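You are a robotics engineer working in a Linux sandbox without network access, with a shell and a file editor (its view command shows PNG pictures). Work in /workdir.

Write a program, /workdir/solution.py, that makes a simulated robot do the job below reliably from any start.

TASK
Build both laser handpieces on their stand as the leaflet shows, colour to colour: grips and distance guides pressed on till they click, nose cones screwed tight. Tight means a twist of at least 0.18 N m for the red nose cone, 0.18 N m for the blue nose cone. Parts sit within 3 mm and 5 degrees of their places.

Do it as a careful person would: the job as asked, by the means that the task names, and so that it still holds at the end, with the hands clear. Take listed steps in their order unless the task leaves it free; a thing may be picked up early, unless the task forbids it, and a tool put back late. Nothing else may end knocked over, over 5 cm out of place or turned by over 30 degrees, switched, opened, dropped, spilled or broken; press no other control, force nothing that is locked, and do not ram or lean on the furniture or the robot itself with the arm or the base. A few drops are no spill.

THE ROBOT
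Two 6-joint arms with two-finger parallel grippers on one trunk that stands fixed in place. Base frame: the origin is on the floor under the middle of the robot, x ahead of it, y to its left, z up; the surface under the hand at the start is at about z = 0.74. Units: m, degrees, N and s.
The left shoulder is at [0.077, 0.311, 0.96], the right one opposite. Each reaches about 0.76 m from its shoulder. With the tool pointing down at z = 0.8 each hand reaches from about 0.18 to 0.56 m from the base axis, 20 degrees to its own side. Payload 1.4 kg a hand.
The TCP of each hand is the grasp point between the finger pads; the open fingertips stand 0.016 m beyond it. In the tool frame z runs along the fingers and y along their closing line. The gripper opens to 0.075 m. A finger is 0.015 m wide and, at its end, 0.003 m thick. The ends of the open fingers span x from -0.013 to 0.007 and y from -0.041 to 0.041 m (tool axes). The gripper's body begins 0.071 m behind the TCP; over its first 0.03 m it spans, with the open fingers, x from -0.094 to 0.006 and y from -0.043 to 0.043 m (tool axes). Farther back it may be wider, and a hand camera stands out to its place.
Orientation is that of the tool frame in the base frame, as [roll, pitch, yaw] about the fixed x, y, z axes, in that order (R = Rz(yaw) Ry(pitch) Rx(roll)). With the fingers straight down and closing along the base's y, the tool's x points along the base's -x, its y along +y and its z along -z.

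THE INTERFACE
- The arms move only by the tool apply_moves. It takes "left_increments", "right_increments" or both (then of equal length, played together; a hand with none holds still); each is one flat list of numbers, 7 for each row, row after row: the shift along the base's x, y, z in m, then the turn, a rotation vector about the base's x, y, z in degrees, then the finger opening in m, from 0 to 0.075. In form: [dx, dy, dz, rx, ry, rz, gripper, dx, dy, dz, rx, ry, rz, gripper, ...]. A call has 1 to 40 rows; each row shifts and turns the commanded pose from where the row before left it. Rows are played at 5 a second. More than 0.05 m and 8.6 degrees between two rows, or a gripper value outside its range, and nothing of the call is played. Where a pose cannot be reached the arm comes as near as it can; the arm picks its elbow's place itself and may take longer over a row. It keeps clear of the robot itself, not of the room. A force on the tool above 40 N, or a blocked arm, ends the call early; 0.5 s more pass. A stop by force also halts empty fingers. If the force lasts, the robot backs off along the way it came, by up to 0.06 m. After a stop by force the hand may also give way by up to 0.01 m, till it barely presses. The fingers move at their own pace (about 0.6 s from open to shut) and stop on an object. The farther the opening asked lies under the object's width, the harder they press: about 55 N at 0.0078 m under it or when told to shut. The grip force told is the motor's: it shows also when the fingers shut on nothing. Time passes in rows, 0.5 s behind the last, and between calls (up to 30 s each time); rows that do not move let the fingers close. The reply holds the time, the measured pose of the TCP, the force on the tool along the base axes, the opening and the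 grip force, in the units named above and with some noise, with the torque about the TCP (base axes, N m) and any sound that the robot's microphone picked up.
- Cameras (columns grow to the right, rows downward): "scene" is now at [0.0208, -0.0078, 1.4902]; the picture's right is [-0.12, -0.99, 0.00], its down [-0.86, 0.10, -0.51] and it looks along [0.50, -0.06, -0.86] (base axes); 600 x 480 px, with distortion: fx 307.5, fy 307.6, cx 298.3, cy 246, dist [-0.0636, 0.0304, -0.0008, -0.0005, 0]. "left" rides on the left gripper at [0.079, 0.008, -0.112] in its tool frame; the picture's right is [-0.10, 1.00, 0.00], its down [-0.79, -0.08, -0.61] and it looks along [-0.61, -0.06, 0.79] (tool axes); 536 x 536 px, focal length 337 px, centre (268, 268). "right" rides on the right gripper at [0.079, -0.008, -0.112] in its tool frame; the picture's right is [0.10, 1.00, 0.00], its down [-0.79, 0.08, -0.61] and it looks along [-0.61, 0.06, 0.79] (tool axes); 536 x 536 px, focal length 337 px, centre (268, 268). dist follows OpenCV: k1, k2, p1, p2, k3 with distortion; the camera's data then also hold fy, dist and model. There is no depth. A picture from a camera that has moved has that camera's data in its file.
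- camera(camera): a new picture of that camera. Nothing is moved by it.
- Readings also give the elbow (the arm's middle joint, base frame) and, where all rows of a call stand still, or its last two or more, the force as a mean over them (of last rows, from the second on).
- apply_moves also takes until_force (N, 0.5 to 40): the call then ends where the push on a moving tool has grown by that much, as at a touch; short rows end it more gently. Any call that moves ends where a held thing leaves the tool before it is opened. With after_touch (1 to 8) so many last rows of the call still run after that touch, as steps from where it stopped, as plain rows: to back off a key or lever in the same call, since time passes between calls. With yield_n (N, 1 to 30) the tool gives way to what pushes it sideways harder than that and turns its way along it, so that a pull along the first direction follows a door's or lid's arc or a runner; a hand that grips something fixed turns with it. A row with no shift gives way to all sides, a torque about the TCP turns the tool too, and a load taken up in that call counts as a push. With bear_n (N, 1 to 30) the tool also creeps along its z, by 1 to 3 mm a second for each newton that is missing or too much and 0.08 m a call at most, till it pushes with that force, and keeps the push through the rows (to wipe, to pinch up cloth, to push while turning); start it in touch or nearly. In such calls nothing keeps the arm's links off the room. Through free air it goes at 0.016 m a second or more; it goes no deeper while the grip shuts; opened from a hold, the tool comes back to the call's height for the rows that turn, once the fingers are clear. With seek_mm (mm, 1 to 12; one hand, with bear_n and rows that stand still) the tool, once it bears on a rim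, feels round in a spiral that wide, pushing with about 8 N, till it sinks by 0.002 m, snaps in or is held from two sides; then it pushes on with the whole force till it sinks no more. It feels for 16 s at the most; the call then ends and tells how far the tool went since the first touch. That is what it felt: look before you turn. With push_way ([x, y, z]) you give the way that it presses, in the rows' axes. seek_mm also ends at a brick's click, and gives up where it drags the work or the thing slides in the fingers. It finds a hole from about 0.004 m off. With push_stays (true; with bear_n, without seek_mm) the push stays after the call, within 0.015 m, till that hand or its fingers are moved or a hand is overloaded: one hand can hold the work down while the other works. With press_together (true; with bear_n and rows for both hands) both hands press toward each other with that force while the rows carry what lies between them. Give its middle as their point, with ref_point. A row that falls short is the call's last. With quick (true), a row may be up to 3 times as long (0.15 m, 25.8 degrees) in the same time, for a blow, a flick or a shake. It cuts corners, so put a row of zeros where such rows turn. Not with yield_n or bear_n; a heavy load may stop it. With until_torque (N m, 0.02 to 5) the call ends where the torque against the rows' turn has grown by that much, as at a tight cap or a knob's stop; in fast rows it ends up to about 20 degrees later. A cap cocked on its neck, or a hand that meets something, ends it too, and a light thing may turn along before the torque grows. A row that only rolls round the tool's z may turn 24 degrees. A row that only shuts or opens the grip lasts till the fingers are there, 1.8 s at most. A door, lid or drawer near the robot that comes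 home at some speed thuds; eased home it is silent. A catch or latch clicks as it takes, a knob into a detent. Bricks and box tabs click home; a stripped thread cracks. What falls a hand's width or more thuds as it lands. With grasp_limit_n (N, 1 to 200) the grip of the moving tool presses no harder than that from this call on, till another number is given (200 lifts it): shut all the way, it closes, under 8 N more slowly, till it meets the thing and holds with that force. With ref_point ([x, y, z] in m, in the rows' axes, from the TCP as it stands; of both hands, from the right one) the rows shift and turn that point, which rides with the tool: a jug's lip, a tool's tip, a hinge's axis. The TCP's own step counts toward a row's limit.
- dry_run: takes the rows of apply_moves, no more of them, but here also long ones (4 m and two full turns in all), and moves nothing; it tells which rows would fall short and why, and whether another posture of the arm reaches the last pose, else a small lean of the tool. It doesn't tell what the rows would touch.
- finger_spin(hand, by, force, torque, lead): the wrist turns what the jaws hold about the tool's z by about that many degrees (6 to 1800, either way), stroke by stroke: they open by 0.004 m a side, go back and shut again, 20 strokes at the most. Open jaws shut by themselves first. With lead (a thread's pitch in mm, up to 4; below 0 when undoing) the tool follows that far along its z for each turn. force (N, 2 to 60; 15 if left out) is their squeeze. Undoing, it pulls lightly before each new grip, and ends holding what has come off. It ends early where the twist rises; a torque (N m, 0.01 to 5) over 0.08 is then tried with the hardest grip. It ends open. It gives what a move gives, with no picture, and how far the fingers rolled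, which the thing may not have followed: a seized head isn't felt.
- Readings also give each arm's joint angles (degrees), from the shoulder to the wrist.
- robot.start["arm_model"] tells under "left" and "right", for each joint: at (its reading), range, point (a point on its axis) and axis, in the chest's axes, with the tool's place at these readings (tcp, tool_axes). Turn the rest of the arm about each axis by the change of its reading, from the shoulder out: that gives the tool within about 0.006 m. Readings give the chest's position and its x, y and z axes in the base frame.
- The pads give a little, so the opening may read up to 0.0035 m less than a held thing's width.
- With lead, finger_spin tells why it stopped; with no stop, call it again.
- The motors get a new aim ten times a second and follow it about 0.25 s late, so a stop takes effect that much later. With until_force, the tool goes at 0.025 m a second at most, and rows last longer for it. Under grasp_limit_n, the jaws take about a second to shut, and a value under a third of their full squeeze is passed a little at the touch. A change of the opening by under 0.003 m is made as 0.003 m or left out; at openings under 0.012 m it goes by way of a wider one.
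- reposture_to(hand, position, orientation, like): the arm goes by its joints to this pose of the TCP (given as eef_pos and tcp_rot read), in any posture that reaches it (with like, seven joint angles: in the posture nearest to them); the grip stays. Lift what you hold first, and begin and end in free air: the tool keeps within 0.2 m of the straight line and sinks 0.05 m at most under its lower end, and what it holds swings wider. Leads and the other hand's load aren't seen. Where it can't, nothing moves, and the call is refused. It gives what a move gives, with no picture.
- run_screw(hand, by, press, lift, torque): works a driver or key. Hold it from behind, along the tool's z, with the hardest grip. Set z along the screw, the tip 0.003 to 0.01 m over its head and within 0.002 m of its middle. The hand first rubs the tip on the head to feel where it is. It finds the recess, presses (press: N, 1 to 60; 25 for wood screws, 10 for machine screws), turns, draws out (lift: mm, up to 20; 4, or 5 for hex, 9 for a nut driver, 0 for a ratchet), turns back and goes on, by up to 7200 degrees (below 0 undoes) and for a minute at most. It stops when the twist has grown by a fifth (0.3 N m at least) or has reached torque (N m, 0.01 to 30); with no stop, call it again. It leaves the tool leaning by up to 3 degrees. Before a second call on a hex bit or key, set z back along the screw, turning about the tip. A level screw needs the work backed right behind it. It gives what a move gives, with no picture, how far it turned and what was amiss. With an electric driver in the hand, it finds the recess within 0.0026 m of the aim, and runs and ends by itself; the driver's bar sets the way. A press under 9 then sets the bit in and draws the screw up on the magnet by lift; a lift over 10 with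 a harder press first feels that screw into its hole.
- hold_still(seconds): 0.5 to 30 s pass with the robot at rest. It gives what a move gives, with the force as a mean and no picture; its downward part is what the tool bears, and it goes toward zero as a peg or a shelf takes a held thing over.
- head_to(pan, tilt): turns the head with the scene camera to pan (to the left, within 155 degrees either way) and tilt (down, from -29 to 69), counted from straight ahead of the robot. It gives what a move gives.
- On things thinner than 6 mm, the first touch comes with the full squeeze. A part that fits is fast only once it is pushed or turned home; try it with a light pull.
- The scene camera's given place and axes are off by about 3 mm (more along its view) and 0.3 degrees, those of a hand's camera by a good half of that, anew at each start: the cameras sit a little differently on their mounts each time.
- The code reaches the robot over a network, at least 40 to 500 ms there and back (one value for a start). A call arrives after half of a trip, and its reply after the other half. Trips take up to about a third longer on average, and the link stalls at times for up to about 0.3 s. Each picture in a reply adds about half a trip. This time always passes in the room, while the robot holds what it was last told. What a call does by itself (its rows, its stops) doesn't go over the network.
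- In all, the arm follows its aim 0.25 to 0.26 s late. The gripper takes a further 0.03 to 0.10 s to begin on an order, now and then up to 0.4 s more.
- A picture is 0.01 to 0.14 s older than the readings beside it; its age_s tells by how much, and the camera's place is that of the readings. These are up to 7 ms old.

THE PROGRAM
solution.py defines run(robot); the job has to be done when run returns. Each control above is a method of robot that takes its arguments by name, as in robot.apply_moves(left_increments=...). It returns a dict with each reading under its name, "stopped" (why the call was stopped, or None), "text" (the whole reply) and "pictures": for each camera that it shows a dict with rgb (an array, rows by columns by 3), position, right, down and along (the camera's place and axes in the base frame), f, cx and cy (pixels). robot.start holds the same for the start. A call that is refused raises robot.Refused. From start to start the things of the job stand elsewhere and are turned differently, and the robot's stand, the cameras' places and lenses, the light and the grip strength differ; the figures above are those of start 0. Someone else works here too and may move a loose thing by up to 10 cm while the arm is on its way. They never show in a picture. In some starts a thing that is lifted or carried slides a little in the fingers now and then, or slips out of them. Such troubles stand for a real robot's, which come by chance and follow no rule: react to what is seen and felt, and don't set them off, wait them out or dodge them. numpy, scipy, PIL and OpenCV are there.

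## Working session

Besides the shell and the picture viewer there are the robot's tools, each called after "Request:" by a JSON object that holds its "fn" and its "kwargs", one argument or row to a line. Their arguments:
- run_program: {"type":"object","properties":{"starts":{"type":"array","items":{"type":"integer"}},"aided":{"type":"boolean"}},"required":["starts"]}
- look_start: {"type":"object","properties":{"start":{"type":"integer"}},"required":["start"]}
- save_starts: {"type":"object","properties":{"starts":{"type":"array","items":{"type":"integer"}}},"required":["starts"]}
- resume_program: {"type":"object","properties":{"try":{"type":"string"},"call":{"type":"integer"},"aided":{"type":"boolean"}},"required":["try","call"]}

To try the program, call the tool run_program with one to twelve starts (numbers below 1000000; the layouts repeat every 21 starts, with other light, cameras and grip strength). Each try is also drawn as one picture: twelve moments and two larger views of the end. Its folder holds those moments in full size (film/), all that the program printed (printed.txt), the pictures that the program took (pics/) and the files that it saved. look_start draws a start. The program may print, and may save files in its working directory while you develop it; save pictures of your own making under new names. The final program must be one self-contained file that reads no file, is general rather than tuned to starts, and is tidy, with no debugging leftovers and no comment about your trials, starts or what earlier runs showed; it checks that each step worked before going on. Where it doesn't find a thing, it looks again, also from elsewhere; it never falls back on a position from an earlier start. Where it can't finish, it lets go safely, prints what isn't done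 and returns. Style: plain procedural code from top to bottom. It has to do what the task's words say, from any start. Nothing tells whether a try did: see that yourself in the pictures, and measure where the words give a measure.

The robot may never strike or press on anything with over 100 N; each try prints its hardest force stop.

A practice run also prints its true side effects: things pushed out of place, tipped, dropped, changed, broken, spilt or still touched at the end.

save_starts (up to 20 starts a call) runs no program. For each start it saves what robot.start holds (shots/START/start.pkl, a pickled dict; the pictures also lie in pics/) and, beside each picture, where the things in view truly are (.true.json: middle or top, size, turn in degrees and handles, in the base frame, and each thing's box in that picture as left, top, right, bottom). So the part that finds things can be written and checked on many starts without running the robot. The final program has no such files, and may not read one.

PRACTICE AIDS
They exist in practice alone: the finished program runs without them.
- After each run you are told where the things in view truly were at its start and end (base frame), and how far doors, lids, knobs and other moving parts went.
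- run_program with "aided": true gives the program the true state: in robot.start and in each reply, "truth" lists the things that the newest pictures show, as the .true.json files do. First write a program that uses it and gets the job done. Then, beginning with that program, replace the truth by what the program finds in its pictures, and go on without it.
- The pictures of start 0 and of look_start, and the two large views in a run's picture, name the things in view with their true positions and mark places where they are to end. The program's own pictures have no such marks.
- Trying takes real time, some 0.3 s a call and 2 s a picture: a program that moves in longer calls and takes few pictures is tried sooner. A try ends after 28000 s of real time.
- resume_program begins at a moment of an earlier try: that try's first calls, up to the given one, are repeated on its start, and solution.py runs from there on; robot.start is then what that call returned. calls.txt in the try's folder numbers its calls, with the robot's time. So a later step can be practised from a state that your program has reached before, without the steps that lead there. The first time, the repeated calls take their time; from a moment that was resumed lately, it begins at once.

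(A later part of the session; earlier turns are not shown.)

```bash
cd /workdir; cat src/a_base.py src/b_move.py
```

```text
"""Builds the red and the blue laser handpiece on their stand.

The hand cameras survey the table. From these views the program works out how the soft arms truly stand and where the
parts are. It then follows the leaflet: grips, focus lenses, nose cones, tip lenses, distance guides. Each part is
measured in the fingers, lowered onto its base and checked: by its click, by the twist that it takes, or by the gap
that shows under it. A part that was moved or has slipped away is looked for, stood up if need be, and taken anew.
"""
import itertools
from types import SimpleNamespace as Record

import cv2
import numpy as np
from scipy.spatial.transform import Rotation

HANDS = ("left", "right")
COLOURS = ("red", "blue")
SIDE = {"left": 1, "right": -1}
OTHER = {"left": "right", "right": "left"}
UP = np.array([0.0, 0.0, 1.0])
MM = 0.001
OPEN = 0.075
JOINTS = [0, 1, 3, 4, 5, 6]                                # the readings that stand for joints that move


# ---------------------------------------------------------------- geometry

def rating(option):
    """Sort key for options whose first entry is their rating."""
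    return option[0]


def unit(v):
    return v / np.linalg.norm(v, axis=-1, keepdims=True)


def turn(vector):
    """Rotation matrix of a rotation vector (radians)."""
    return cv2.Rodrigues(np.asarray(vector, float))[0]


def turn_of(matrix):
    return Rotation.from_matrix(matrix).as_rotvec()


def tool_axes(yaw, pitch):
    """Fingers that close level, head for `yaw` and are raised by `pitch` from straight down (degrees)."""
    return turn(np.radians(yaw) * UP) @ turn([0, -np.radians(pitch), 0]) @ np.diag([-1.0, 1.0, -1.0])


def heading(v):
    return np.degrees(np.arctan2(v[1], v[0]))


def level(yaw):
    return np.array([np.cos(np.radians(yaw)), np.sin(np.radians(yaw)), 0.0])


# ---------------------------------------------------------------- arm model

PLAY = np.radians([0.15, 0.0, 0.0, 0.0, 0.06, 0.04])       # gear play of the joints that gravity does not load
STICK = np.radians([0.38, 0.55, 0.50, 0.55, 0.45, 0.35])   # how far a motor stays behind its command
SAG = np.radians([0.0, 0.025, 0.07, 0.21, 0.6, 0.0])       # bend per N m of weight
DROOP = np.radians([0.0, 0.52, 0.43, 0.35, 0.0, -0.23])    # bend under the arm's usual weight
STIFFNESS = np.array([80.0, 80.0, 80.0, 20.0, 20.0, 20.0])  # N m per radian between command and motor
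LINK_KG = np.array([1.47, 0.98, 0.47, 0.4, 0.7])


def make_arm(start, hand):
    """The model and the state of one arm. `offset`, `base` and `mount` are left for the calibration to fill in."""
    model = start["arm_model"][hand]
    chest = np.array(start["chest position"])
    arm = Record(hand=hand, at=np.radians(model["at"])[JOINTS], range=np.radians(model["range"])[JOINTS],
                 points=np.array(model["point"])[JOINTS] + chest, axes=unit(np.array(model["axis"])[JOINTS]),
                 tcp=np.array(model["tcp"]) + chest,
                 tool=Rotation.from_matrix(np.array(model["tool_axes"]).T).as_matrix(),
                 offset=np.zeros(6), base=np.zeros(6), mount=np.zeros(6),
                 play=np.zeros(6), way=np.ones(6), grip=OPEN, width=OPEN, held=None)
    arm.range[2] = np.radians([25, 158])                   # a straighter elbow steers badly, a tighter one folds up
    arm.q = arm.command = read_joints(arm, start)
    arm.home = np.radians([0, 40, 100, 30, 90, 0])
    position, axes = forward(arm, arm.q)[:2]
    picture = start["pictures"][hand]
    arm.eye = axes.T @ (picture["position"] - position)
    arm.eye_axes = axes.T @ picture_axes(picture)
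    return arm


def picture_axes(picture):
    return Rotation.from_matrix(np.array([picture["right"], picture["down"], picture["along"]]).T).as_matrix()


def forward(arm, q):
    """Tool position and axes, Jacobian and joint points at the joint angles q."""
    rotation, shift, points, axes = np.eye(3), np.zeros(3), [], []
    for point, axis, angle in zip(arm.points, arm.axes, q - arm.at):
        points.append(rotation @ point + shift)
        axes.append(rotation @ axis)
        step = turn(axes[-1] * angle)
        rotation, shift = step @ rotation, step @ (shift - points[-1]) + points[-1]
    position, points, axes = rotation @ arm.tcp + shift, np.array(points), np.array(axes)
    return position, rotation @ arm.tool, np.vstack([np.cross(axes, position - points).T, axes.T]), points


def inverse(arm, position, axes, q):
    """Joint angles near q for a tool pose, and how far they miss it."""
    weight = np.array([1, 1, 1, 0.2, 0.2, 0.2])
    for _ in range(40):
        p, r, jacobian, _ = forward(arm, q)
        miss = weight * np.r_[position - p, turn_of(axes @ r.T)]
        if np.linalg.norm(miss) < 1e-6:
            break
        jacobian = weight[:, None] * jacobian
        step = np.linalg.solve(jacobian.T @ jacobian + 1e-5 * np.eye(6), jacobian.T @ miss)
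        q = q + step * min(1, 0.3 / np.abs(step).max())
    return q, np.linalg.norm(miss)


def read_joints(arm, reply):
    """Motor angles from the rounded joint and pose readings together."""
    q = np.radians(reply[arm.hand + "_joint angles"])[JOINTS]
    axes = Rotation.from_euler("xyz", reply[arm.hand + "_tcp_rot"], degrees=True).as_matrix()
    p, r, jacobian, _ = forward(arm, q)
    weight = np.array([10, 10, 10, 1, 1, 1])
    miss = weight * np.r_[reply[arm.hand + "_eef_pos"] - p, turn_of(axes @ r.T)]
    jacobian = weight[:, None] * jacobian
    return q + np.linalg.solve(jacobian.T @ jacobian + np.eye(6), jacobian.T @ miss)


def bend(arm, q):
    """What the links truly stand at beyond the motor angles q: zero offsets and sag."""
    position, _, jacobian, points = forward(arm, q)
    masses = np.array([(points[1] + points[2]) / 2, (points[2] + points[3]) / 2, (points[3] + points[4]) / 2,
                       points[5], (points[5] + position) / 2])
    torque = [jacobian[3:, j] @ np.cross(LINK_KG[max(j - 1, 0):] @ (masses[max(j - 1, 0):] - points[j]), -9.81 * UP)
              for j in range(6)]
    return arm.offset + DROOP + SAG * (np.array(torque) - [0, 7.4, 5.8, 0.8, 0, 0])


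def seat(arm):
    """How the arm's foot truly sits: a rotation and a shift from the model's frame into the room."""
    rotation = turn(arm.base[3:] + np.radians([0, -0.8, 0]))
    return rotation, arm.points[0] - rotation @ arm.points[0] + arm.base[:3] + [3 * MM, 0, 1.5 * MM]


def true_pose(arm, q, play):
    """The tool's true position and axes at the motor angles q, and the Jacobian there."""
    position, axes, jacobian, _ = forward(arm, q + bend(arm, q) + play)
    rotation, shift = seat(arm)
    return rotation @ position + shift, rotation @ axes, jacobian


def tool_pose(arm):
    """Where the tool truly is."""
    return true_pose(arm, arm.q, arm.play)[:2]


def motors_for(arm, position, axes, q=None):
    """Motor angles that truly bring the tool to a pose, and the least room (degrees) left to a joint's end."""
    rotation, shift = seat(arm)
    q, miss = inverse(arm, rotation.T @ (position - shift), rotation.T @ axes, arm.q if q is None else q)
    q = q - bend(arm, q - arm.offset - DROOP)
    room = np.degrees(np.minimum(q - arm.range[:, 0], arm.range[:, 1] - q) * [1, 1, 0.4, 1, 1, 1]).min()
    return q, (room if miss < 1e-4 else -90.0)


def place_view(arm, view, extra=0.0):
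    """Sets the true place and axes of a hand camera's view from the motor angles that it was taken at."""
    view.tool, view.tool_axes, view.jacobian = true_pose(arm, view.q, view.play + extra)
    view.eye = view.tool + view.tool_axes @ (arm.eye + arm.mount[:3])
    view.axes = view.tool_axes @ turn(arm.mount[3:]) @ arm.eye_axes


def make_view(arm, picture):
    view = Record(hand=arm.hand, rgb=picture["rgb"], f=picture["f"], play=arm.play.copy(), grip=arm.width,
                  centre=np.array([picture["cx"], picture["cy"]]) - 0.5)
    axes = picture_axes(picture) @ arm.eye_axes.T
    view.q = inverse(arm, picture["position"] - axes @ arm.eye, axes, arm.q)[0]
    place_view(arm, view)
    return view


def project(view, points):
    local = (points - view.eye) @ view.axes
    return view.centre + view.f * local[..., :2] / np.maximum(local[..., 2:], 0.01)


def camera_rays(view, pixels):
    pixels = np.asarray(pixels, float)
    return unit(np.concatenate([(pixels - view.centre) / view.f, np.ones(pixels.shape[:-1] + (1,))], -1))


# ---------------------------------------------------------------- calibration

# The corners of a shut finger's three pieces and of the gripper's body (tool frame, mm).
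FINGER = [[(7.5, 0, 16), (-3, 0, 16), (7.5, 3, 16), (-3, 3, 16), (8.5, 4, 0),
           (-40, 0, -26), (10, 0, -26), (10, 12, -26)],
          [(-40, 0, -26), (10, 0, -26), (10, 12, -26), (-62, 0, -43),
           (13, 0, -62), (13, 24, -56), (13, 24, -66), (-62, 24, -60)],
          [(-62, 0, -43), (-92, 0, -50), (-92, 0, -66), (13, 0, -62), (13, 24, -66), (-92, 24, -60)]]
BODY = [(x, y, z) for x in (-94, 8) for y in (-43, 43) for z in (-64, -92)]
FINGERTIP = np.array([6.0, 38.6, 12.8]) * MM               # the end of an open finger, as the hand's camera sees it


def hand_mask(view):
    """The pixels that the view's own hand covers."""
    mask = np.zeros(view.rgb.shape[:2], np.uint8)
    finger = [np.array(piece) + [0, view.grip / 2 / MM, 0] for piece in FINGER]
    for piece in [BODY] + finger + [piece * [1, -1, 1] for piece in finger]:
        pixels = project(view, view.tool + MM * np.array(piece) @ view.tool_axes.T)
        cv2.fillConvexPoly(mask, cv2.convexHull(np.int32(np.round(pixels))), 1)
    return cv2.dilate(mask, np.ones((3, 3), np.uint8)) > 0


def find_fingertips(views):
    """The rays (camera axes) to the ends of the two open fingers, from their outline against many backgrounds."""
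    view, rays = views[0], []
    grey = np.percentile([cv2.cvtColor(v.rgb, cv2.COLOR_RGB2GRAY) for v in views], 80, axis=0).astype(np.float32)
    for side in (1, -1):
        guess = project(view, view.tool + view.tool_axes @ (FINGERTIP * [1, side, 1]))
        grid = guess + np.stack(np.meshgrid(np.arange(-24, 24, 0.2), np.arange(-16, 32, 0.2)), -1)
        patch = cv2.remap(grey, grid.astype(np.float32), None, cv2.INTER_LINEAR)
        dark = np.uint8(patch < 0.6 * np.percentile(patch, 10) + 0.4 * np.percentile(patch, 75))
        dark = cv2.morphologyEx(dark, cv2.MORPH_OPEN, np.ones((15, 15)))
        _, labels, sizes, _ = cv2.connectedComponentsWithStats(dark)
        finger = grid[labels == 1 + sizes[1:, cv2.CC_STAT_AREA].argmax()]
        rays.append(camera_rays(view, finger[np.argsort(finger[:, 1])[:1500]].mean(0)))
    return np.array(rays)


def match_views(views):
    """Pairs of rays (camera axes) that show the same spot of the room in two views."""
    sift, found = cv2.SIFT_create(1200, contrastThreshold=0.02), []
    for view in views:
        free = cv2.erode(np.uint8(~hand_mask(view)), np.ones((11, 11), np.uint8))
        spots, marks = sift.detectAndCompute(cv2.cvtColor(view.rgb, cv2.COLOR_RGB2GRAY), free)
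        found.append((camera_rays(view, np.reshape([s.pt for s in spots], (-1, 2))),
                      unit(np.sqrt(marks)) if spots else np.zeros((0, 128))))
    pairs = []
    for (i, (rays_i, marks_i)), (j, (rays_j, marks_j)) in itertools.combinations(enumerate(found), 2):
        if min(len(marks_i), len(marks_j)) < 10:
            continue
        distance = np.sqrt(np.maximum(2 - 2 * marks_i @ marks_j.T, 0))
        best, two = distance.argmin(1), np.partition(distance, 1, axis=1)[:, :2]
        good = np.flatnonzero((two[:, 0] < 0.75 * two[:, 1]) & (distance.argmin(0)[best] == np.arange(len(best))))
        if len(good) >= 12:
            pairs += [np.r_[i, j, rays_i[k], rays_j[best[k]]] for k in good[np.argsort(two[good, 0])[:120]]]
    pairs = np.array(pairs).reshape(-1, 8)
    return pairs[:, 0].astype(int), pairs[:, 1].astype(int), pairs[:, 2:5], pairs[:, 5:]


def ray_miss(eye_a, a, eye_b, b):
    """The angles by which pairs of rays miss each other."""
    base = eye_b - eye_a
    return np.sum(base * np.cross(a, b), 1) / np.sqrt(np.sum(np.cross(base, a) ** 2 + np.cross(base, b) ** 2, 1) + 1e-9)


def calibrate(arms, views):
    """Finds the joints' zero offsets and the seats of arms and cameras at which all views agree."""
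    first, second, rays_a, rays_b = match_views(views)
    # The unknowns with their likely spread: for each arm its offsets, mount and base, then each view's joint slack.
    each = np.r_[np.radians([0.5, 0.35, 0.3, 2.2, 1.6, 1.6]), [2 * MM, 1.2 * MM, 2.5 * MM], np.radians([0.12] * 3),
                 [9 * MM, 2.5 * MM, 1.7 * MM], np.radians([0.12, 0.3, 0.01])]
    spread = np.r_[each, each, np.radians([0.03] * 6 * len(views))]
    x = np.zeros(len(spread))
    normal, pull = np.diag(spread ** -2), np.zeros(len(x))
    # The fingertips that a camera sees tie down its mount.
    for at, arm in zip((6, 24), arms.values()):
        tips = find_fingertips([view for view in views if view.hand == arm.hand]) @ arm.eye_axes.T
        for ray, way in zip(tips, FINGERTIP * [[1, 1, 1], [1, -1, 1]] - arm.eye):
            across = np.cross(ray, np.eye(3))
            slope = np.c_[across, across @ np.cross(way, np.eye(3))] / (0.1 * MM)
            normal[at:at + 6, at:at + 6] += slope.T @ slope
            pull[at:at + 6] += slope.T @ across @ way / (0.1 * MM)
    # Least squares on the rays' misses, ever less tolerant of false matches.
    for tolerance in np.r_[np.geomspace(30, 0.6, 24), [0.6] * 6] / views[0].f:
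        chain = np.zeros((len(views), 6, len(x)))
        for k, view in enumerate(views):
            arm, at, own = arms[view.hand], 18 * HANDS.index(view.hand), 36 + 6 * k
            arm.offset, arm.mount, arm.base = x[at:at + 18].copy().reshape(3, 6)
            place_view(arm, view, x[own:own + 6])
            moved = view.jacobian.copy()
            moved[:3] += np.cross(moved[3:].T, view.eye - view.tool).T
            chain[k, :, at:at + 6] = chain[k, :, own:own + 6] = moved
            chain[k, :3, at + 6:at + 9] = chain[k, 3:, at + 9:at + 12] = view.tool_axes
            chain[k, :, at + 12:at + 18] = np.eye(6)
            chain[k, :3, at + 15:at + 18] = np.cross(np.eye(3), view.eye - arm.points[0]).T
        eyes, axes = np.array([v.eye for v in views]), np.array([v.axes for v in views])
        rays = [eyes[first], np.einsum("nij,nj->ni", axes[first], rays_a),
                eyes[second], np.einsum("nij,nj->ni", axes[second], rays_b)]
        miss, slopes = ray_miss(*rays), []
        for slot, change in itertools.product(range(4), 1e-6 * np.eye(3)):
            changed = list(rays)
            changed[slot] = rays[slot] + (np.cross(change, rays[slot]) if slot % 2 else change)
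            slopes.append((ray_miss(*changed) - miss) / 1e-6)
        jacobian = (np.einsum("kn,nkx->nx", slopes[:6], chain[first])
                    + np.einsum("kn,nkx->nx", slopes[6:], chain[second]))
        weighted = jacobian.T / (1 + (miss / tolerance) ** 2) ** 2 / tolerance ** 2
        x -= np.linalg.solve(weighted @ jacobian + normal, weighted @ miss + normal @ x - pull)


# ---------------------------------------------------------------- moving

def take_in(job, reply):
    """Keeps the arms' state in step with a reply."""
    job.reply = reply
    heard = " ".join(line for line in reply["text"].splitlines() if line.startswith("heard"))
    job.clicks += "snap" in heard or "click" in heard
    for arm in job.arms.values():
        q = read_joints(arm, reply)
        arm.play = np.clip(arm.play - (q - arm.q), -PLAY, PLAY)
        arm.q, arm.width = q, reply[arm.hand + "_grip_width"]
    return reply


def send(job, arm, commands, pace=0.035, rest=0, **options):
    """Leads the motors' command through joint angles, by `pace` metres a row at most. Tells whether all was played."""
    rows, (p0, r0) = [], forward(arm, arm.command)[:2]
    for command in commands:
        p1, r1 = forward(arm, command)[:2]
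        shift, spin = p1 - p0, np.degrees(turn_of(r1 @ r0.T))
        count = int(max(np.linalg.norm(shift) / pace, np.linalg.norm(spin) / 7)) + 1
        rows += [np.r_[shift / count, spin / count, arm.grip]] * count
        p0, r0 = p1, r1
    rows += [np.r_[np.zeros(6), arm.grip]] * rest
    arm.command = commands[-1]
    for first in range(0, len(rows), 40):
        flat = [float(value) for row in rows[first:first + 40] for value in row]
        reply = take_in(job, job.robot.apply_moves(**{arm.hand + "_increments": flat}, **options))
        if reply["stopped"] or "out of reach" in reply["text"]:
            arm.command = arm.q if reply["stopped"] else np.clip(arm.command, arm.q - STICK, arm.q + STICK)
            return False
    return True


def follow(job, arm, way, force=0.0, **options):
    """Takes the motors through the joint angles of `way`, leading them by their friction and by a downward force."""
    commands = []
    for before, q in zip([arm.q] + way, way):
        arm.way = np.where(np.abs(q - before) > np.radians(0.1), np.sign(q - before), arm.way)
        commands.append(q + arm.way * STICK + lead_for(arm, q, -force * UP))
    return send(job, arm, commands, rest=1, **options)


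def reach_for(arm, position, axes, q):
    """Room, motor angles and axes for a pose, with the fingers raised or lowered as far as the arm needs."""
    options = []
    for raised in [*range(0, 41, 4), *range(-4, -21, -4)]:
        tilted = axes @ turn([0, -np.radians(raised), 0])
        found, room = motors_for(arm, position, tilted, q)
        options.append((room, found, tilted))
        if room > 3:
            break
    return max(options, key=rating)


def between(start, start_axes, end, end_axes, step):
    """Tool poses on the straight way between two, at most `step` metres and 7 degrees apart."""
    swing = turn_of(end_axes @ start_axes.T)
    count = int(max(np.linalg.norm(end - start) / step, np.degrees(np.linalg.norm(swing)) / 6.5)) + 1
    shares = np.arange(1, count + 1) / count
    return [(start + share * (end - start), turn(share * swing) @ start_axes) for share in shares]


def move(job, arm, position, axes, step=0.008):
    """One straight move of the tool through free air."""
    way = [arm.q]
    for pose in between(*tool_pose(arm), position, axes, step):
        room, q, _ = reach_for(arm, *pose, way[-1])
        if room > 0:
            way.append(q)
    return len(way) > 1 and follow(job, arm, way[1:])


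def nudge(job, arm, own, goal, axes, depth=1.0):
    """One small step that brings the point `own` (tool frame) toward `goal`.

    Friction makes a joint that turns back imprecise, so the step prefers joints that keep their way."""
    position, now, jacobian = true_pose(arm, arm.q, arm.play)
    jacobian[:3] += np.cross(jacobian[3:].T, now @ own).T
    weight = np.array([1, 1, depth, 0.05, 0.05, 0.015])
    miss, jacobian = weight * np.r_[goal - position - now @ own, turn_of(axes @ now.T)], weight[:, None] * jacobian
    options = []
    for free in itertools.product((0, 1), repeat=6):
        part = jacobian * free
        step = np.linalg.solve(part.T @ part + 2e-4 * np.eye(6), part.T @ miss)
        options.append((np.sum((part @ step - miss) ** 2) + MM ** 2 * np.sum(step * arm.way < 0), step))
    step = min(options, key=rating)[1]
    back = step * arm.way < 0
    arm.way = np.where(back, -arm.way, arm.way)
    lead = (arm.command - arm.q) * arm.way
    extra = np.where(back, np.maximum(0.4 * STICK - lead, 0), 0) + (step != 0) * (PLAY + arm.play * arm.way)
    return send(job, arm, [arm.command + 0.85 * step + arm.way * extra], 0.01, rest=1)


def relax(job, arm):
    """Takes the command back to where the motors stand, so that the hand no longer pushes."""
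    return send(job, arm, [arm.q], rest=1)


def off_goal(arm, own, goal):
    """How far the point `own` (tool frame) stands from a goal."""
    position, axes = tool_pose(arm)
    return position + axes @ own - goal


def settle(job, arm, own, goal, axes, within):
    """Nudges till the point `own` stands at the goal, or the hand bears on something. False if it got to neither."""
    for _ in range(8):
        if np.linalg.norm(off_goal(arm, own, goal)) < within:
            return True
        if not nudge(job, arm, own, goal, axes) or job.reply[arm.hand + "_contact_force"][2] > 14:
            return relax(job, arm)
    return np.linalg.norm(off_goal(arm, own, goal)) < 2 * within


def lead_for(arm, q, force):
    """How far the command has to lead the soft joints so that the fingertips push with a force."""
    _, axes, jacobian, _ = forward(arm, q)
    return (jacobian[:3].T + np.cross(jacobian[3:].T, axes @ PAD)) @ force / STIFFNESS


def set_grip(job, arm, opening, **options):
    arm.grip = opening
    return send(job, arm, [arm.command], rest=1, **options)


def look(job, arm):
    return prepare(make_view(arm, job.robot.camera(camera=arm.hand)["pictures"][arm.hand]))
```

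```bash
cd /workdir; cat src/f_work.py
```

```text
# ---------------------------------------------------------------- handling a part

# The leaflet's steps: what the part goes on; above that one's foot, the heights of rim and seat; the gap over the seat
# at which the part is in; and how high above its own foot it is best held, and may be held (mm).
FITS = {"grip": Record(base="ring", rim=26, seat=7.5, gap=10, hold=55, holds=(25, 82), clicks=True),
        "focus": Record(base="grip", rim=97, seat=85.3, gap=4, hold=21.5, holds=(16, 29), clicks=False),
        "cone": Record(base="grip", rim=97, seat=85, gap=9, hold=17, holds=(3, 26), clicks=False),
        "tip": Record(base="cone", rim=52, seat=46, gap=3, hold=15.5, holds=(11.5, 20), clicks=False),
        "guide": Record(base="cone", rim=52, seat=40, gap=7, hold=18, holds=(5, 28), clicks=True)}


def wide(part, spare):
    """The opening that leaves `spare` metres on either side of a part."""
    return min(OPEN, 2 * (part.kind.girth * MM + spare))


def fallen(part):
    return part.axis[2] < 0.97


def plan(job, part, base):
    """The arm, the tool axes with which to take a part, and the heading and pitch with which to mount it, or None."""
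    height, options = FITS[part.name].hold * MM * UP, []
    for arm, pitch in itertools.product(arms_for(job, part.foot), range(15, 58, 5)):
        take = grasps(job, arm, part.foot + height, wide(part, 0.013), pitch, stack_at(job, part))[0]
        put = grasps(job, arm, seat_of(part, base) + height, wide(part, 0.008), pitch, stack_at(job, base))[0]
        options.append((take[0] + put[0] + pitch / 15, arm, tool_axes(take[1], pitch), put[1], pitch))
    best = min(options, key=rating)
    note('plan', best[0], best[1].hand, heading(-best[2][:, 0]), *best[3:])
    return best[1:] if best[0] < 18 else None


def has_part(arm):
    """Whether the fingers stand as wide as their part."""
    return -0.0035 < arm.width - 2 * arm.held.kind.radius * MM < 0.002


def holds(arm):
    """Whether the fingers have their part at a spot by which it can be mounted."""
    part, (low, high) = arm.held, FITS[arm.held.name].holds
    height = (PAD - part.own) @ part.own_axis
    off_axis = np.linalg.norm(PAD - part.own - height * part.own_axis)
    return has_part(arm) and low < height / MM < high and off_axis < 0.009


def grab(job, arm, part):
    """Shuts the fingers on a part and lifts it a little. They let go again if they have something of another width."""
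    (position, axes), opening = tool_pose(arm), arm.grip
    endwise = abs(axes[:, 1] @ part.axis) > 0.7
    set_grip(job, arm, 0.0)
    excess = arm.width - MM * (part.kind.height + 2 if endwise else 2 * part.kind.radius)
    with_rim = fallen(part) and excess > -0.3 * MM
    if with_rim or not (fallen(part) or -3.5 * MM < excess < 2 * MM):
        note('too wide', arm.width * 1000)
        part.found, part.higher = with_rim, part.higher + 0.004 * with_rim
        set_grip(job, arm, opening)
        back_off(job, arm, part)
        return False
    centred = [1, endwise, 1]
    part.own, part.own_axis = axes.T @ (part.foot - position) * centred, unit(axes.T @ part.axis * centred)
    arm.held = part
    if not (move(job, arm, position + 0.025 * UP, axes) and arm.width > 0.008):
        return False
    part.higher, part.tried = 0.0, []
    return True


def grip_point(part, axes, opening):
    """Where the fingers take a part: an upright one at its usual height, a fallen one near its middle."""
    if not fallen(part):
        return part.foot + FITS[part.name].hold * MM * UP
    point = part.foot + (max(part.kind.hub, 11) + part.along) * MM * part.axis
    lowest = part.foot[2] - underside(part.kind, part.axis) + 0.0105 + abs(axes[2, 1]) * opening / 2
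    return np.r_[point[:2], max(point[2], lowest) + part.higher]


def pick(job, arm, part, axes, opening):
    """Closes in on a loose part, looking at it twice, and takes it. Tells whether the fingers hold something."""
    if not park(job, job.arms[OTHER[arm.hand]]):
        return False
    arm.grip, point = opening, grip_point(part, axes, opening)
    for go, lift in ((travel, max(0.035, summit(part) + 0.018 - point[2])), (move, 0.01)):
        if not (go(job, arm, point + lift * UP - axes @ PAD, axes) and see_loose(job, look(job, arm), part)):
            return False
        point = grip_point(part, axes, opening)
    for _ in range(3):
        for lift in (0.006, 0.0025):
            nudge(job, arm, PAD, point + lift * UP, axes)
        if settle(job, arm, PAD, point, axes, 1.2 * MM):
            break
        move(job, arm, point + 0.012 * UP - axes @ PAD, axes)
    note('grasp', off_goal(arm, PAD, point) * 1000)
    return grab(job, arm, part)


def let_go(job, arm):
    """Opens the fingers and raises them clear of the part."""
    part, arm.held = arm.held, None
    position, axes = tool_pose(arm)
    part.foot, part.axis = position + axes @ part.own, axes @ part.own_axis
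    set_grip(job, arm, wide(part, 0.009))
    back_off(job, arm, part)


def back_off(job, arm, part):
    position, axes = tool_pose(arm)
    rise = max(summit(part) + 0.022 - (position + axes @ PAD)[2], 0.03)
    move(job, arm, position + rise * (UP - 0.3 * level(heading(-axes[:, 0]))), axes)


def upright(arm, yaw, pitch):
    """Tool axes near the given ones at which the held part stands upright."""
    axes = tool_axes(yaw, pitch)
    return turn(np.cross(axes @ arm.held.own_axis, UP)) @ axes


def press(job, arm, force, q=None):
    """Presses straight down with a force, from where the motors stand or from the motor angles q."""
    q = arm.q if q is None else q
    send(job, arm, [q + lead_for(arm, q, -force * UP)], 0.012, rest=2)
    state(job, arm, arm.held.own, getattr(job, 'top', UP), 'press%d' % force)


def press_home(job, arm, base, top, axes):
    """Presses a part that has entered onto its seat, ever harder if it has to click. Tells whether it is there."""
    part, fit, force = arm.held, FITS[arm.held.name], 5
    job.top = top
    press(job, arm, force, motors_for(arm, top + off_goal(arm, part.own, top)[2] * UP - axes @ part.own, axes)[0])
    for harder in (8, 11, 14, 17, 20, 23, 26, 29, 20, 30, 20, 32):
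        if fit.clicks and not job.clicks and has_part(arm):
            force = harder
            press(job, arm, force)
    for lighter in [*range(force - 9, 1, -9), 1]:
        press(job, arm, lighter)
    if fit.clicks:
        return job.clicks > 0
    part.foot = top + off_goal(arm, part.own, top)
    felt, seen = part.foot[2] - seat_of(part, base)[2], see_gap(job, look(job, arm), part, base)
    return (seen if seen < np.inf else felt + MM) < fit.gap * MM


def lower(job, arm, top, axes):
    """Lowers the held part in small steps onto the point `top`, till it enters or stays on the rim."""
    own, stalled = arm.held.own, 0
    off = off_goal(arm, own, top)
    for _ in range(16):
        aligned = np.linalg.norm(off[:2]) < 0.7 * MM + 0.15 * max(off[2], 0)
        height = off[2] - 3.5 * MM if aligned else max(off[2] - 2 * MM, min(off[2], 2 * MM))
        nudge(job, arm, own, top + height * UP, axes, 0.4)
        before, off = off, off_goal(arm, own, top)
        state(job, arm, own, top, 'down')
        stalled = stalled + 1 if off[2] < 1.5 * MM and before[2] - off[2] < 0.7 * MM else 0
        if off[2] < -1.5 * MM or stalled == 2 or not holds(arm):
            return


def feel_in(job, arm, top, depth, yaw):
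    """Leans on the held part, then also rubs it about, till it has sunk by `depth`."""
    for down, rub in ((1.8, 0), (1.8, 0), (0, 1.0), (0, 1.5), (1.8, 2.0), (0, 2.0)):
        if off_goal(arm, arm.held.own, top)[2] < -depth or not holds(arm):
            return
        command = arm.command + lead_for(arm, arm.q, -down * UP)
        ways = [(0, 1), (1, 0), (0, -1), (-1, 0), (0, 1), (0, -1)] if rub else []
        pushes = [rub * (4 * out * level(yaw) + 1.3 * left * level(yaw + 90)) for out, left in ways]
        send(job, arm, [command + lead_for(arm, arm.q, push) for push in pushes] + [command], 0.005, rest=1)
        state(job, arm, arm.held.own, top, 'feel%.1f' % rub)


def insert(job, arm, base, yaw, pitch):
    """Brings the held part over its base and works it in. Tells whether it is in, and has clicked if it should."""
    part, fit = arm.held, FITS[arm.held.name]
    axes = upright(arm, yaw, pitch)
    if not travel(job, arm, base.foot + (fit.rim + 28) * MM * UP - axes @ part.own, axes):
        return False
    job.clicks, presses = 0, 0
    for radial in (0.0, 0.0, -1.2, 1.2, -2.4, 2.4):
        for _ in range(2):
            top = base.foot + fit.rim * MM * UP
            hover = np.clip(off_goal(arm, part.own, top)[2] - 0.006, 0.008, 0.022)
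            nudge(job, arm, part.own, top + hover * UP, axes, 0.5)
        view = look(job, arm)
        if not (see_held(arm, view) and holds(arm)):
            return False
        if not see_stack(job, view, base):
            for colour in COLOURS:
                part_of(job, "ring", colour).found = False
            return False
        axes, top = upright(arm, yaw, pitch), base.foot + fit.rim * MM * UP + radial * MM * level(yaw)
        depth = (fit.rim - fit.seat - fit.gap + 1) * MM
        lower(job, arm, top, axes)
        feel_in(job, arm, top, depth, yaw)
        if not holds(arm):
            return fit.clicks and job.clicks > 0
        if off_goal(arm, part.own, top)[2] < -depth + 1.5 * MM:
            if press_home(job, arm, base, top, axes):
                return True
            presses += 1
        press(job, arm, 0)
        move(job, arm, top + 0.02 * UP - axes @ part.own, axes, 0.005)
        if fit.clicks and presses == 2:
            break
    return False


# ---------------------------------------------------------------- screwing

def strokes(job, point, skip):
    """The arm, the pitch and the headings, in clockwise order, of the longest stroke that can be made round a point."""
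    options = []
    for arm, pitch in itertools.product(job.arms.values(), range(15, 56, 5)):
        run, near = [], np.linalg.norm(tool_pose(arm)[0] - point) < 0.15
        for yaw in heading(point - arm.points[0]) + np.arange(66, -67, -6):
            axes = tool_axes(yaw, pitch)
            position = point - axes @ PAD
            room = motors_for(arm, position, axes, arm.home)[1]
            free = room > 5 and clearance(job, arm, position, axes, 0.056, skip) > 0.014
            run = run + [yaw] if free else []
            options.append((len(run) - pitch / 6 + 3 * near, arm, pitch, run))
    return max(options, key=rating)[1:]


def swing(job, arm, point, poses, **options):
    """Turns the hand round the point between its fingertips."""
    way = [arm.q]
    for axes in poses:
        way.append(motors_for(arm, point - axes @ PAD, axes, way[-1])[0])
    return follow(job, arm, way[1:], **options)


def screw(job, cone, base):
    """Turns the cone down its thread, stroke by stroke, till a new stroke meets the full twist at once."""
    arm, pitch, yaws = strokes(job, base.foot + 0.096 * UP, stack_at(job, base))
    poses, turned, stops = [tool_axes(yaw, pitch) for yaw in yaws], 0.0, 0
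    note('strokes', arm.hand, pitch, yaws[0], yaws[-1], tru(job, cone), tru(job, base))
    arm.grip, axes = 0.06, poses[len(poses) // 2]
    if not (park(job, job.arms[OTHER[arm.hand]]) and travel(job, arm, base.foot + 0.16 * UP - axes @ PAD, axes)):
        return False
    see_stack(job, look(job, arm), base)
    move(job, arm, base.foot + 0.102 * UP - axes @ PAD, axes)
    see_stack(job, look(job, arm), base)
    for _ in range(60):
        point = base.foot + (101 - min(turned / 180, 6)) * MM * UP
        swing(job, arm, point, [axes for _, axes in between(point, tool_pose(arm)[1], point, poses[0], 1)])
        settle(job, arm, PAD, point, poses[0], 2 * MM)
        set_grip(job, arm, 0.0)
        start, gripped = tool_pose(arm)[1], abs(arm.width - 2 * cone.kind.radius * MM) < 0.004
        swing(job, arm, point, poses[1:], force=3, until_torque=0.45 if stops else 0.36)
        angle = -np.degrees(turn_of(tool_pose(arm)[1] @ start.T))[2]
        turned += angle
        stops = stops + 1 if gripped and "the torque grew" in job.reply["text"] else 0
        note('stroke', stops, angle, turned, job.reply[arm.hand + "_ft_torque"][2], arm.width * 1000, tru(job, cone), tru(job, base))
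        arm.grip = 0.054
        relax(job, arm)
        tight = angle < 8 and stops >= (2 if turned > 900 else 5)
        if tight or turned > 1800:
            break
    back_off(job, arm, cone)
    return tight and check_seat(job, arm, cone, base) < 3 * MM


# ---------------------------------------------------------------- after a mishap

def free_spots(job, arm):
    """Spots of the table where the arm's wrist can tilt both ways, each with a cost for being near other things."""
    taken = np.array(job.taken + [middle(other) for other in placed(job, arm.held)])[:, :2]
    spots = [np.r_[(arm.points[0] + far * level(-SIDE[arm.hand] * yaw))[:2], job.table]
             for far in (0.37, 0.34, 0.4) for yaw in (49, 43, 55, 37, 31, 61)]
    return [((max(0.14 - np.linalg.norm(taken - spot[:2], axis=1).min(), 0) / 0.005) ** 2, spot) for spot in spots
            if spot[0] > 0.28]


def steady(kind):
    """The tilt (degrees) from which a part settles upright when it is let go."""
    return min(0.7 * np.degrees(np.arctan2(kind.radius, kind.hub)), 30)


def free_room(job, arm, position, axes, opening, skip=()):
    """How far hand and wrist keep from things in a pose and just above it. Below zero where the arm can't take it."""
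    (q, room), (_, room_above) = (motors_for(arm, position + lift * UP, axes, arm.home) for lift in (0, 0.04))
    if min(room, room_above) < 3:
        return -1.0
    tops = np.array([np.r_[middle(part)[:2], summit(part)] for part in placed(job, arm.held)])
    wrist = np.linalg.norm(forward(arm, q)[3][3:, None] - tops, axis=2).min() - 0.07
    return min(wrist, clearance(job, arm, position, axes, opening, skip))


def resting_pose(job, arm):
    """The tool pose that sets the held part on a free spot: upright if the hand can turn it so, else on its side."""
    part, options = arm.held, []
    for (cost, spot), pitch in itertools.product(free_spots(job, arm), range(-36, 71, 2)):
        axes = tool_axes(heading(spot - arm.points[0]), pitch)
        axis = axes @ part.own_axis
        position = spot + underside(part.kind, axis) * UP - axes @ part.own
        position[2] += max(job.table + 0.008 - (position + axes @ PAD)[2], 0)
        tilt = np.degrees(np.arccos(np.clip(axis[2], -1, 1)))
        options.append((cost + (tilt if tilt < steady(part.kind) else 45 + abs(tilt - 90)), position, axes))
    for _, position, axes in sorted(options, key=rating):
        if free_room(job, arm, position, axes, wide(part, 0.009)) > 0:
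            return position, axes
    return tool_pose(arm)


def put_down(job, arm):
    """Sets the held part on a free spot of the table. If it slips out on the way, it counts as lying under the hand."""
    part, (position, axes) = arm.held, tool_pose(arm)
    move(job, arm, position + 0.03 * UP, axes)
    if arm.width > 0.008:
        see_held(arm, look(job, arm))
        position, axes = resting_pose(job, arm)
        note('put down', position * 1000, axes @ part.own_axis)
        if travel(job, arm, position + 0.04 * UP, axes) and move(job, arm, position + 0.004 * UP, axes, 0.005):
            press(job, arm, 4)
            press(job, arm, 2)
    let_go(job, arm)
    part.found, part.foot[2] = False, job.table + underside(part.kind, part.axis)


def place_on(part, base, gap):
    """Notes that a part stands so far above its seat, or that it is lost."""
    part.found = gap < np.inf
    if part.found:
        part.foot, part.axis = seat_of(part, base) + gap * UP, UP


def rid(job, arm, base):
    """Frees the hand of the part that it holds. One that it has lost may have dropped onto its base."""
    part = arm.held
    set_grip(job, arm, 0.0)
    if arm.width > 0.008:
        put_down(job, arm)
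        return
    note('lost it')
    position, axes = tool_pose(arm)
    arm.held, part.found, part.foot, part.axis = None, False, np.r_[position[:2], job.table], UP
    move(job, arm, position + 0.04 * UP, axes)
    set_grip(job, arm, OPEN)
    place_on(part, base, check_seat(job, arm, part, base))


def plan_moving(job, part):
    """The arm and the tool axes with which to take a part that lies badly, to stand it on a free spot, or None.

    A lens that the fingers have missed may lie against something, and is then taken by its ends."""
    opening, options, best = wide(part, 0.008), [], (30, None, None, 0)
    alongs = (0, 18, -18) if part.name == "grip" else (0,)
    line = np.cross(UP, part.axis) if part.name in ("focus", "tip") and len(part.tried) % 2 else part.axis
    for arm, pitch, off, roll in itertools.product(arms_for(job, part.foot), range(-28, 57, 7), (0, 20, -20),
                                                   (0, 12, -12, 24, -24)):
        for way in [part.foot - arm.points[0]] if abs(part.axis[2]) > 0.97 else [line, -line]:
            yaw = heading(way) + off
            axes = turn(np.radians(roll) * level(yaw)) @ tool_axes(yaw, pitch)
            own_axis = axes.T @ part.axis
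            beyond = max(abs(np.degrees(np.arctan2(-own_axis[0], -own_axis[2])) - 16) - 44, 0)
            turning = 3 * (beyond > steady(part.kind)) + beyond / 40 if line is part.axis else abs(pitch) / 20
            tried = sum(np.linalg.norm(turn_of(axes @ other.T)) < 0.3 for hand, other in part.tried if hand == arm.hand)
            cost = turning + abs(off) / 12 + abs(roll) / 8 + 4 * tried + 30 * part.higher * abs(pitch)
            options += [(cost + abs(along) / 12, arm, axes, along) for along in alongs]
    for cost, arm, axes, along in sorted(options, key=rating):
        if cost < best[0]:
            part.along = along
            gap = free_room(job, arm, grip_point(part, axes, opening) - axes @ PAD, axes, opening, [part])
            best = min(best, (cost + (max(0, 0.012 - gap) / 0.003) ** 2, arm, axes, along), key=rating)
    note('righting', best[0])
    _, arm, axes, part.along = best
    if arm is None:
        return None
    part.tried.append((arm.hand, axes))
    return arm, axes


# ---------------------------------------------------------------- the job

def find_lost(job):
    """Looks for all parts whose places aren't known. Tells whether it found them."""
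    for part in job.parts:
        if not (part.found or look_for(job, part)):
            print("The %s %s can't be found." % (part.colour, part.kind.title))
            return False
    restack(job)
    return True


def check_lenses(job):
    """Looks whether the lenses that lie open still sit in their seats. One that doesn't has to be put in anew."""
    for lens in job.parts:
        if lens.name in ("focus", "tip") and lens.mounted and max(stack_at(job, lens), key=summit) is lens:
            gap = inspect(job, arms_for(job, lens.foot)[0], lens, lens.base)
            if gap > 2.5 * MM:
                note('lens unseated', lens.name, gap)
                place_on(lens, lens.base, gap)
                job.steps.append((lens.name, lens.base.colour))
                lens.base, lens.mounted = None, False


def mount(job, part, base):
    """One try at putting a part on its base, or at first standing it up where it lies badly. Tells whether it sits."""
    note('=====', part.name, part.colour)
    job.tag = part.name
    how = (None if fallen(part) else plan(job, part, base)) or plan_moving(job, part)
    if how is None:
        part.found = False
        return False
    arm, axes, *put = how
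    if not all(check_loose(job, view) for view in overview(job, arm, part.foot)):
        return False
    taken = pick(job, arm, part, axes, wide(part, 0.013 if put else 0.008)) and see_held(arm, look(job, arm))
    if not (put and taken and holds(arm) and insert(job, arm, base, *put)):
        if arm.held is not None:
            rid(job, arm, base)
        return False
    let_go(job, arm)
    gap = 0.0 if FITS[part.name].clicks else check_seat(job, arm, part, base)
    place_on(part, base, gap)
    if gap < (10 if part.name == "cone" else 2.5) * MM:
        part.foot, part.base, part.mounted = seat_of(part, base), base, True
    return part.mounted


def make_job(robot):
    """The state of the job: the arms, the parts (none found yet) and the steps that remain."""
    job = Record(robot=robot, arms={hand: make_arm(robot.start, hand) for hand in HANDS}, table=0.74,
                 taken=[], clicks=0, steps=list(itertools.product(FITS, COLOURS)))
    job.parts = [Record(name=name, kind=kind, colour="gold" if name == "tip" else colour, found=False,
                        foot=np.array([0.5, 0.0, job.table]), axis=UP, mounted=name == "ring", base=None,
                        along=0, higher=0.0, tried=[])
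                 for name, kind in KINDS.items() for colour in COLOURS]
    return job


def get_to_know(job):
    """Surveys the table with both hand cameras, calibrates the arms on these views and finds the parts in them."""
    views = [view for arm in job.arms.values() for view in survey(job, arm)]
    calibrate(job.arms, views)
    job.taken = [part.foot for part in job.parts if find(job, views, part, ["upright"])]
    floors = [part.foot[2] for part in placed(job) if not part.mounted]
    if floors:
        job.table = np.median(floors) - 0.004


def next_step(job):
    """The part that the leaflet asks for next, and its base. The stack that is farther from the arm goes first."""
    name = min((name for name, _ in job.steps), key=list(FITS).index)
    pair = [part for part in job.parts if part.name == name]
    shoulder = arms_for(job, pair[0].foot + pair[1].foot)[0].points[0]
    bases = [part_of(job, FITS[name].base, colour) for colour in COLOURS if (name, colour) in job.steps]
    base = max(bases, key=lambda base: np.linalg.norm(base.foot - shoulder))
    fitting = [part for part in pair if part.colour in (base.colour, "gold") and not part.mounted]
    return min(fitting, key=lambda part: np.linalg.norm(part.foot - base.foot)), base


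def build(job):
    """Works through the leaflet, trying anew after a mishap, and strikes what is done from the steps."""
    mishaps = 0
    while job.steps and mishaps < 24 and find_lost(job):
        part, base = next_step(job)
        if mount(job, part, base):
            if part.name == "cone" and not (screw(job, part, base) or screw(job, part, base)):
                return
            job.steps.remove((part.name, base.colour))
        else:
            mishaps += 1
            if not find_lost(job):
                return
            check_lenses(job)


def run(robot):
    job = make_job(robot)
    try:
        get_to_know(job)
        build(job)
    except robot.Refused as refusal:
        print("The robot refused a move:", refusal)
    for arm in job.arms.values():
        if arm.held is not None:
            put_down(job, arm)
        park(job, arm)
    for name, colour in job.steps:
        print("Not done: the %s of the %s handpiece." % (KINDS[name].title, colour))
    if not job.steps:
        print("Both handpieces are built.")
```

```bash
cd /workdir; python3 - <<'E'
import cv2,numpy as np,glob,os
fs=sorted(glob.glob('runs/041_start149/pics/*.png'))
print([os.path.basename(f) for f in fs if 290<=int(os.path.basename(f)[:3])<=366])
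E
```

```text
['304_left.png', '306_left.png', '308_left.png', '310_left.png', '318_left.png', '323_left.png', '325_left.png', '327_left.png', '329_left.png', '331_left.png', '334_left.png', '336_left.png', '338_left.png', '340_left.png', '342_left.png', '344_left.png', '347_left.png', '358_left.png', '365_right.png']
```

```bash
cd /workdir; python3 - <<'E'
import cv2,numpy as np,glob,os
fs=sorted(glob.glob('runs/041_start149/pics/*.png'))
print([os.path.basename(f) for f in fs][:62])
sel=['304_left.png', '306_left.png', '308_left.png', '310_left.png', '318_left.png', '323_left.png', '325_left.png', '327_left.png', '329_left.png']
ims=[]
for s in sel:
    im=cv2.imread('runs/041_start149/pics/'+s);cv2.putText(im,s,(5,20),0,0.6,(0,255,255),2);ims.append(im)
cv2.imwrite('/tmp/m.png',np.vstack([np.hstack(ims[i:i+3]) for i in (0,3,6)]))
E
grep -n camera runs/041_start149/calls.txt | sed -n 40,70p | tr '\n' ';'
```

```text
['000_left.png', '000_right.png', '000_scene.png', '002_left.png', '004_left.png', '007_left.png', '009_left.png', '011_left.png', '014_left.png', '016_left.png', '020_right.png', '022_right.png', '024_right.png', '027_right.png', '029_right.png', '032_right.png', '034_right.png', '038_left.png', '040_left.png', '042_left.png', '055_left.png', '060_left.png', '084_left.png', '086_left.png', '088_left.png', '097_left.png', '102_left.png', '119_right.png', '121_right.png', '123_right.png', '130_right.png', '135_right.png', '153_right.png', '156_right.png', '158_right.png', '161_right.png', '163_right.png', '169_right.png', '174_right.png', '193_right.png', '196_right.png', '200_left.png', '202_left.png', '204_left.png', '211_left.png', '216_left.png', '232_left.png', '235_left.png', '237_left.png', '239_left.png', '304_left.png', '306_left.png', '308_left.png',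 '310_left.png', '318_left.png', '323_left.png', '325_left.png', '327_left.png', '329_left.png', '331_left.png', '334_left.png', '336_left.png']
171:171 263.8 s camera;173:173 265.9 s camera;180:180 273.3 s camera;184:184 279.4 s camera;199:199 294.9 s camera;202:202 298.8 s camera;204:204 302.1 s camera;206:206 304.7 s camera;264:264 439.9 s camera;266:266 444.9 s camera;268:268 447.2 s camera;270:270 449.3 s camera;277:277 456.0 s camera;282:282 462.8 s camera;284:284 466.1 s camera;286:286 468.4 s camera;288:288 471.7 s camera;290:290 475.0 s camera;292:292 479.3 s camera;294:294 482.2 s camera;296:296 484.9 s camera;298:298 496.2 s camera;300:300 499.6 s camera;302:302 503.1 s camera;304:304 504.8 s camera;315:315 515.2 s camera;321:321 536.5 s camera;323:323 539.4 s camera;325:325 542.3 s camera;327:327 545.0 s camera;329:329 548.1 s camera;
```

View /tmp/m.png

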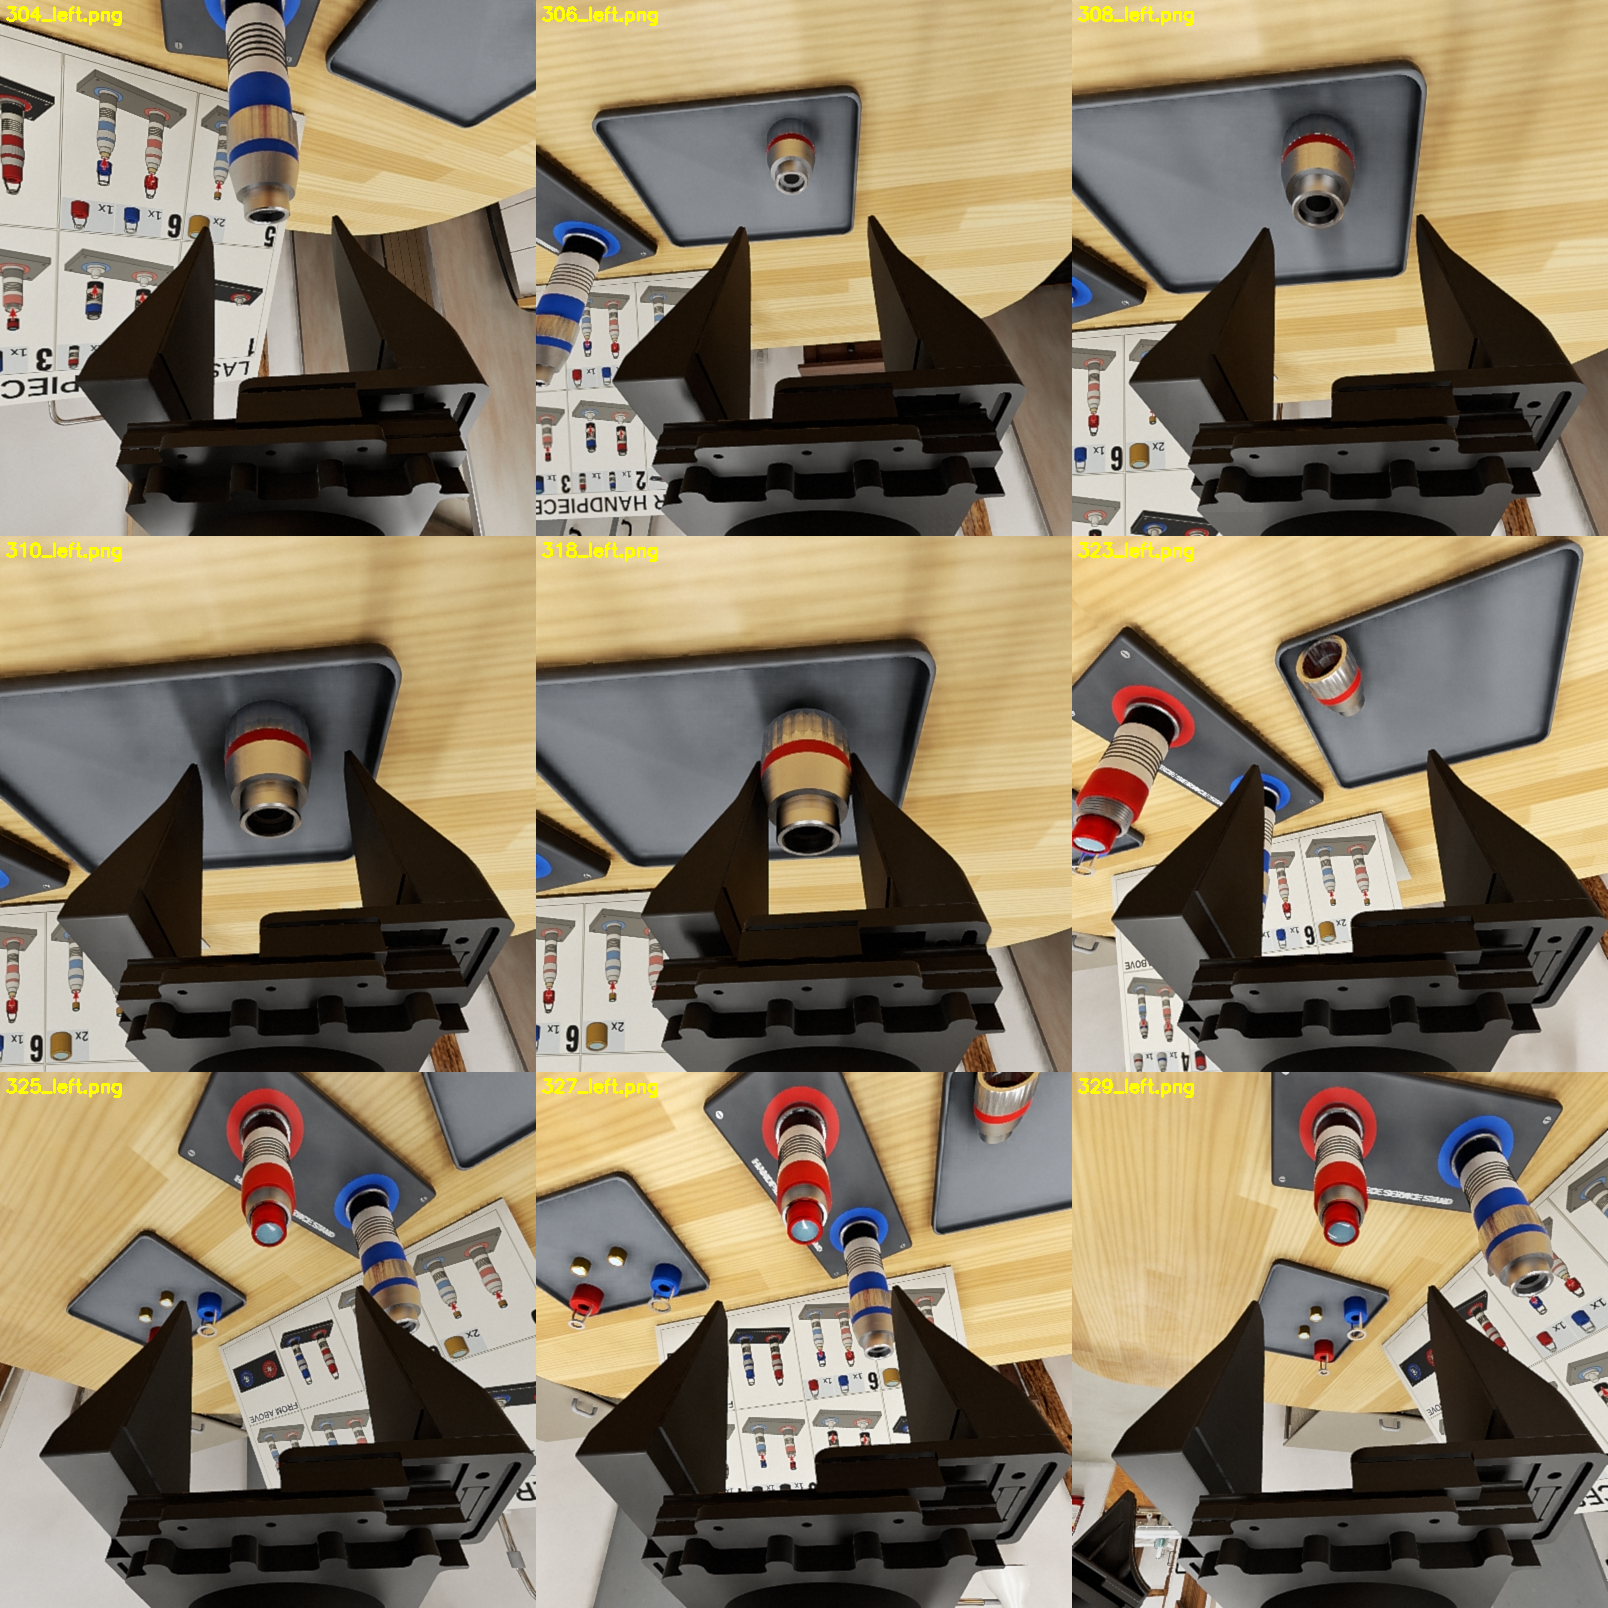

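```bash
cd /workdir; python3 - <<'E'
import cv2,numpy as np,glob,os
sel=['331_left.png', '334_left.png', '336_left.png', '338_left.png', '340_left.png', '342_left.png', '344_left.png', '347_left.png', '358_left.png']
ims=[]
for s in sel:
    im=cv2.imread('runs/041_start149/pics/'+s);cv2.putText(im,s,(5,20),0,0.6,(0,255,255),2);ims.append(im)
cv2.imwrite('/tmp/m.png',np.vstack([np.hstack(ims[i:i+3]) for i in (0,3,6)]))
E
```

```text
(no output)
```

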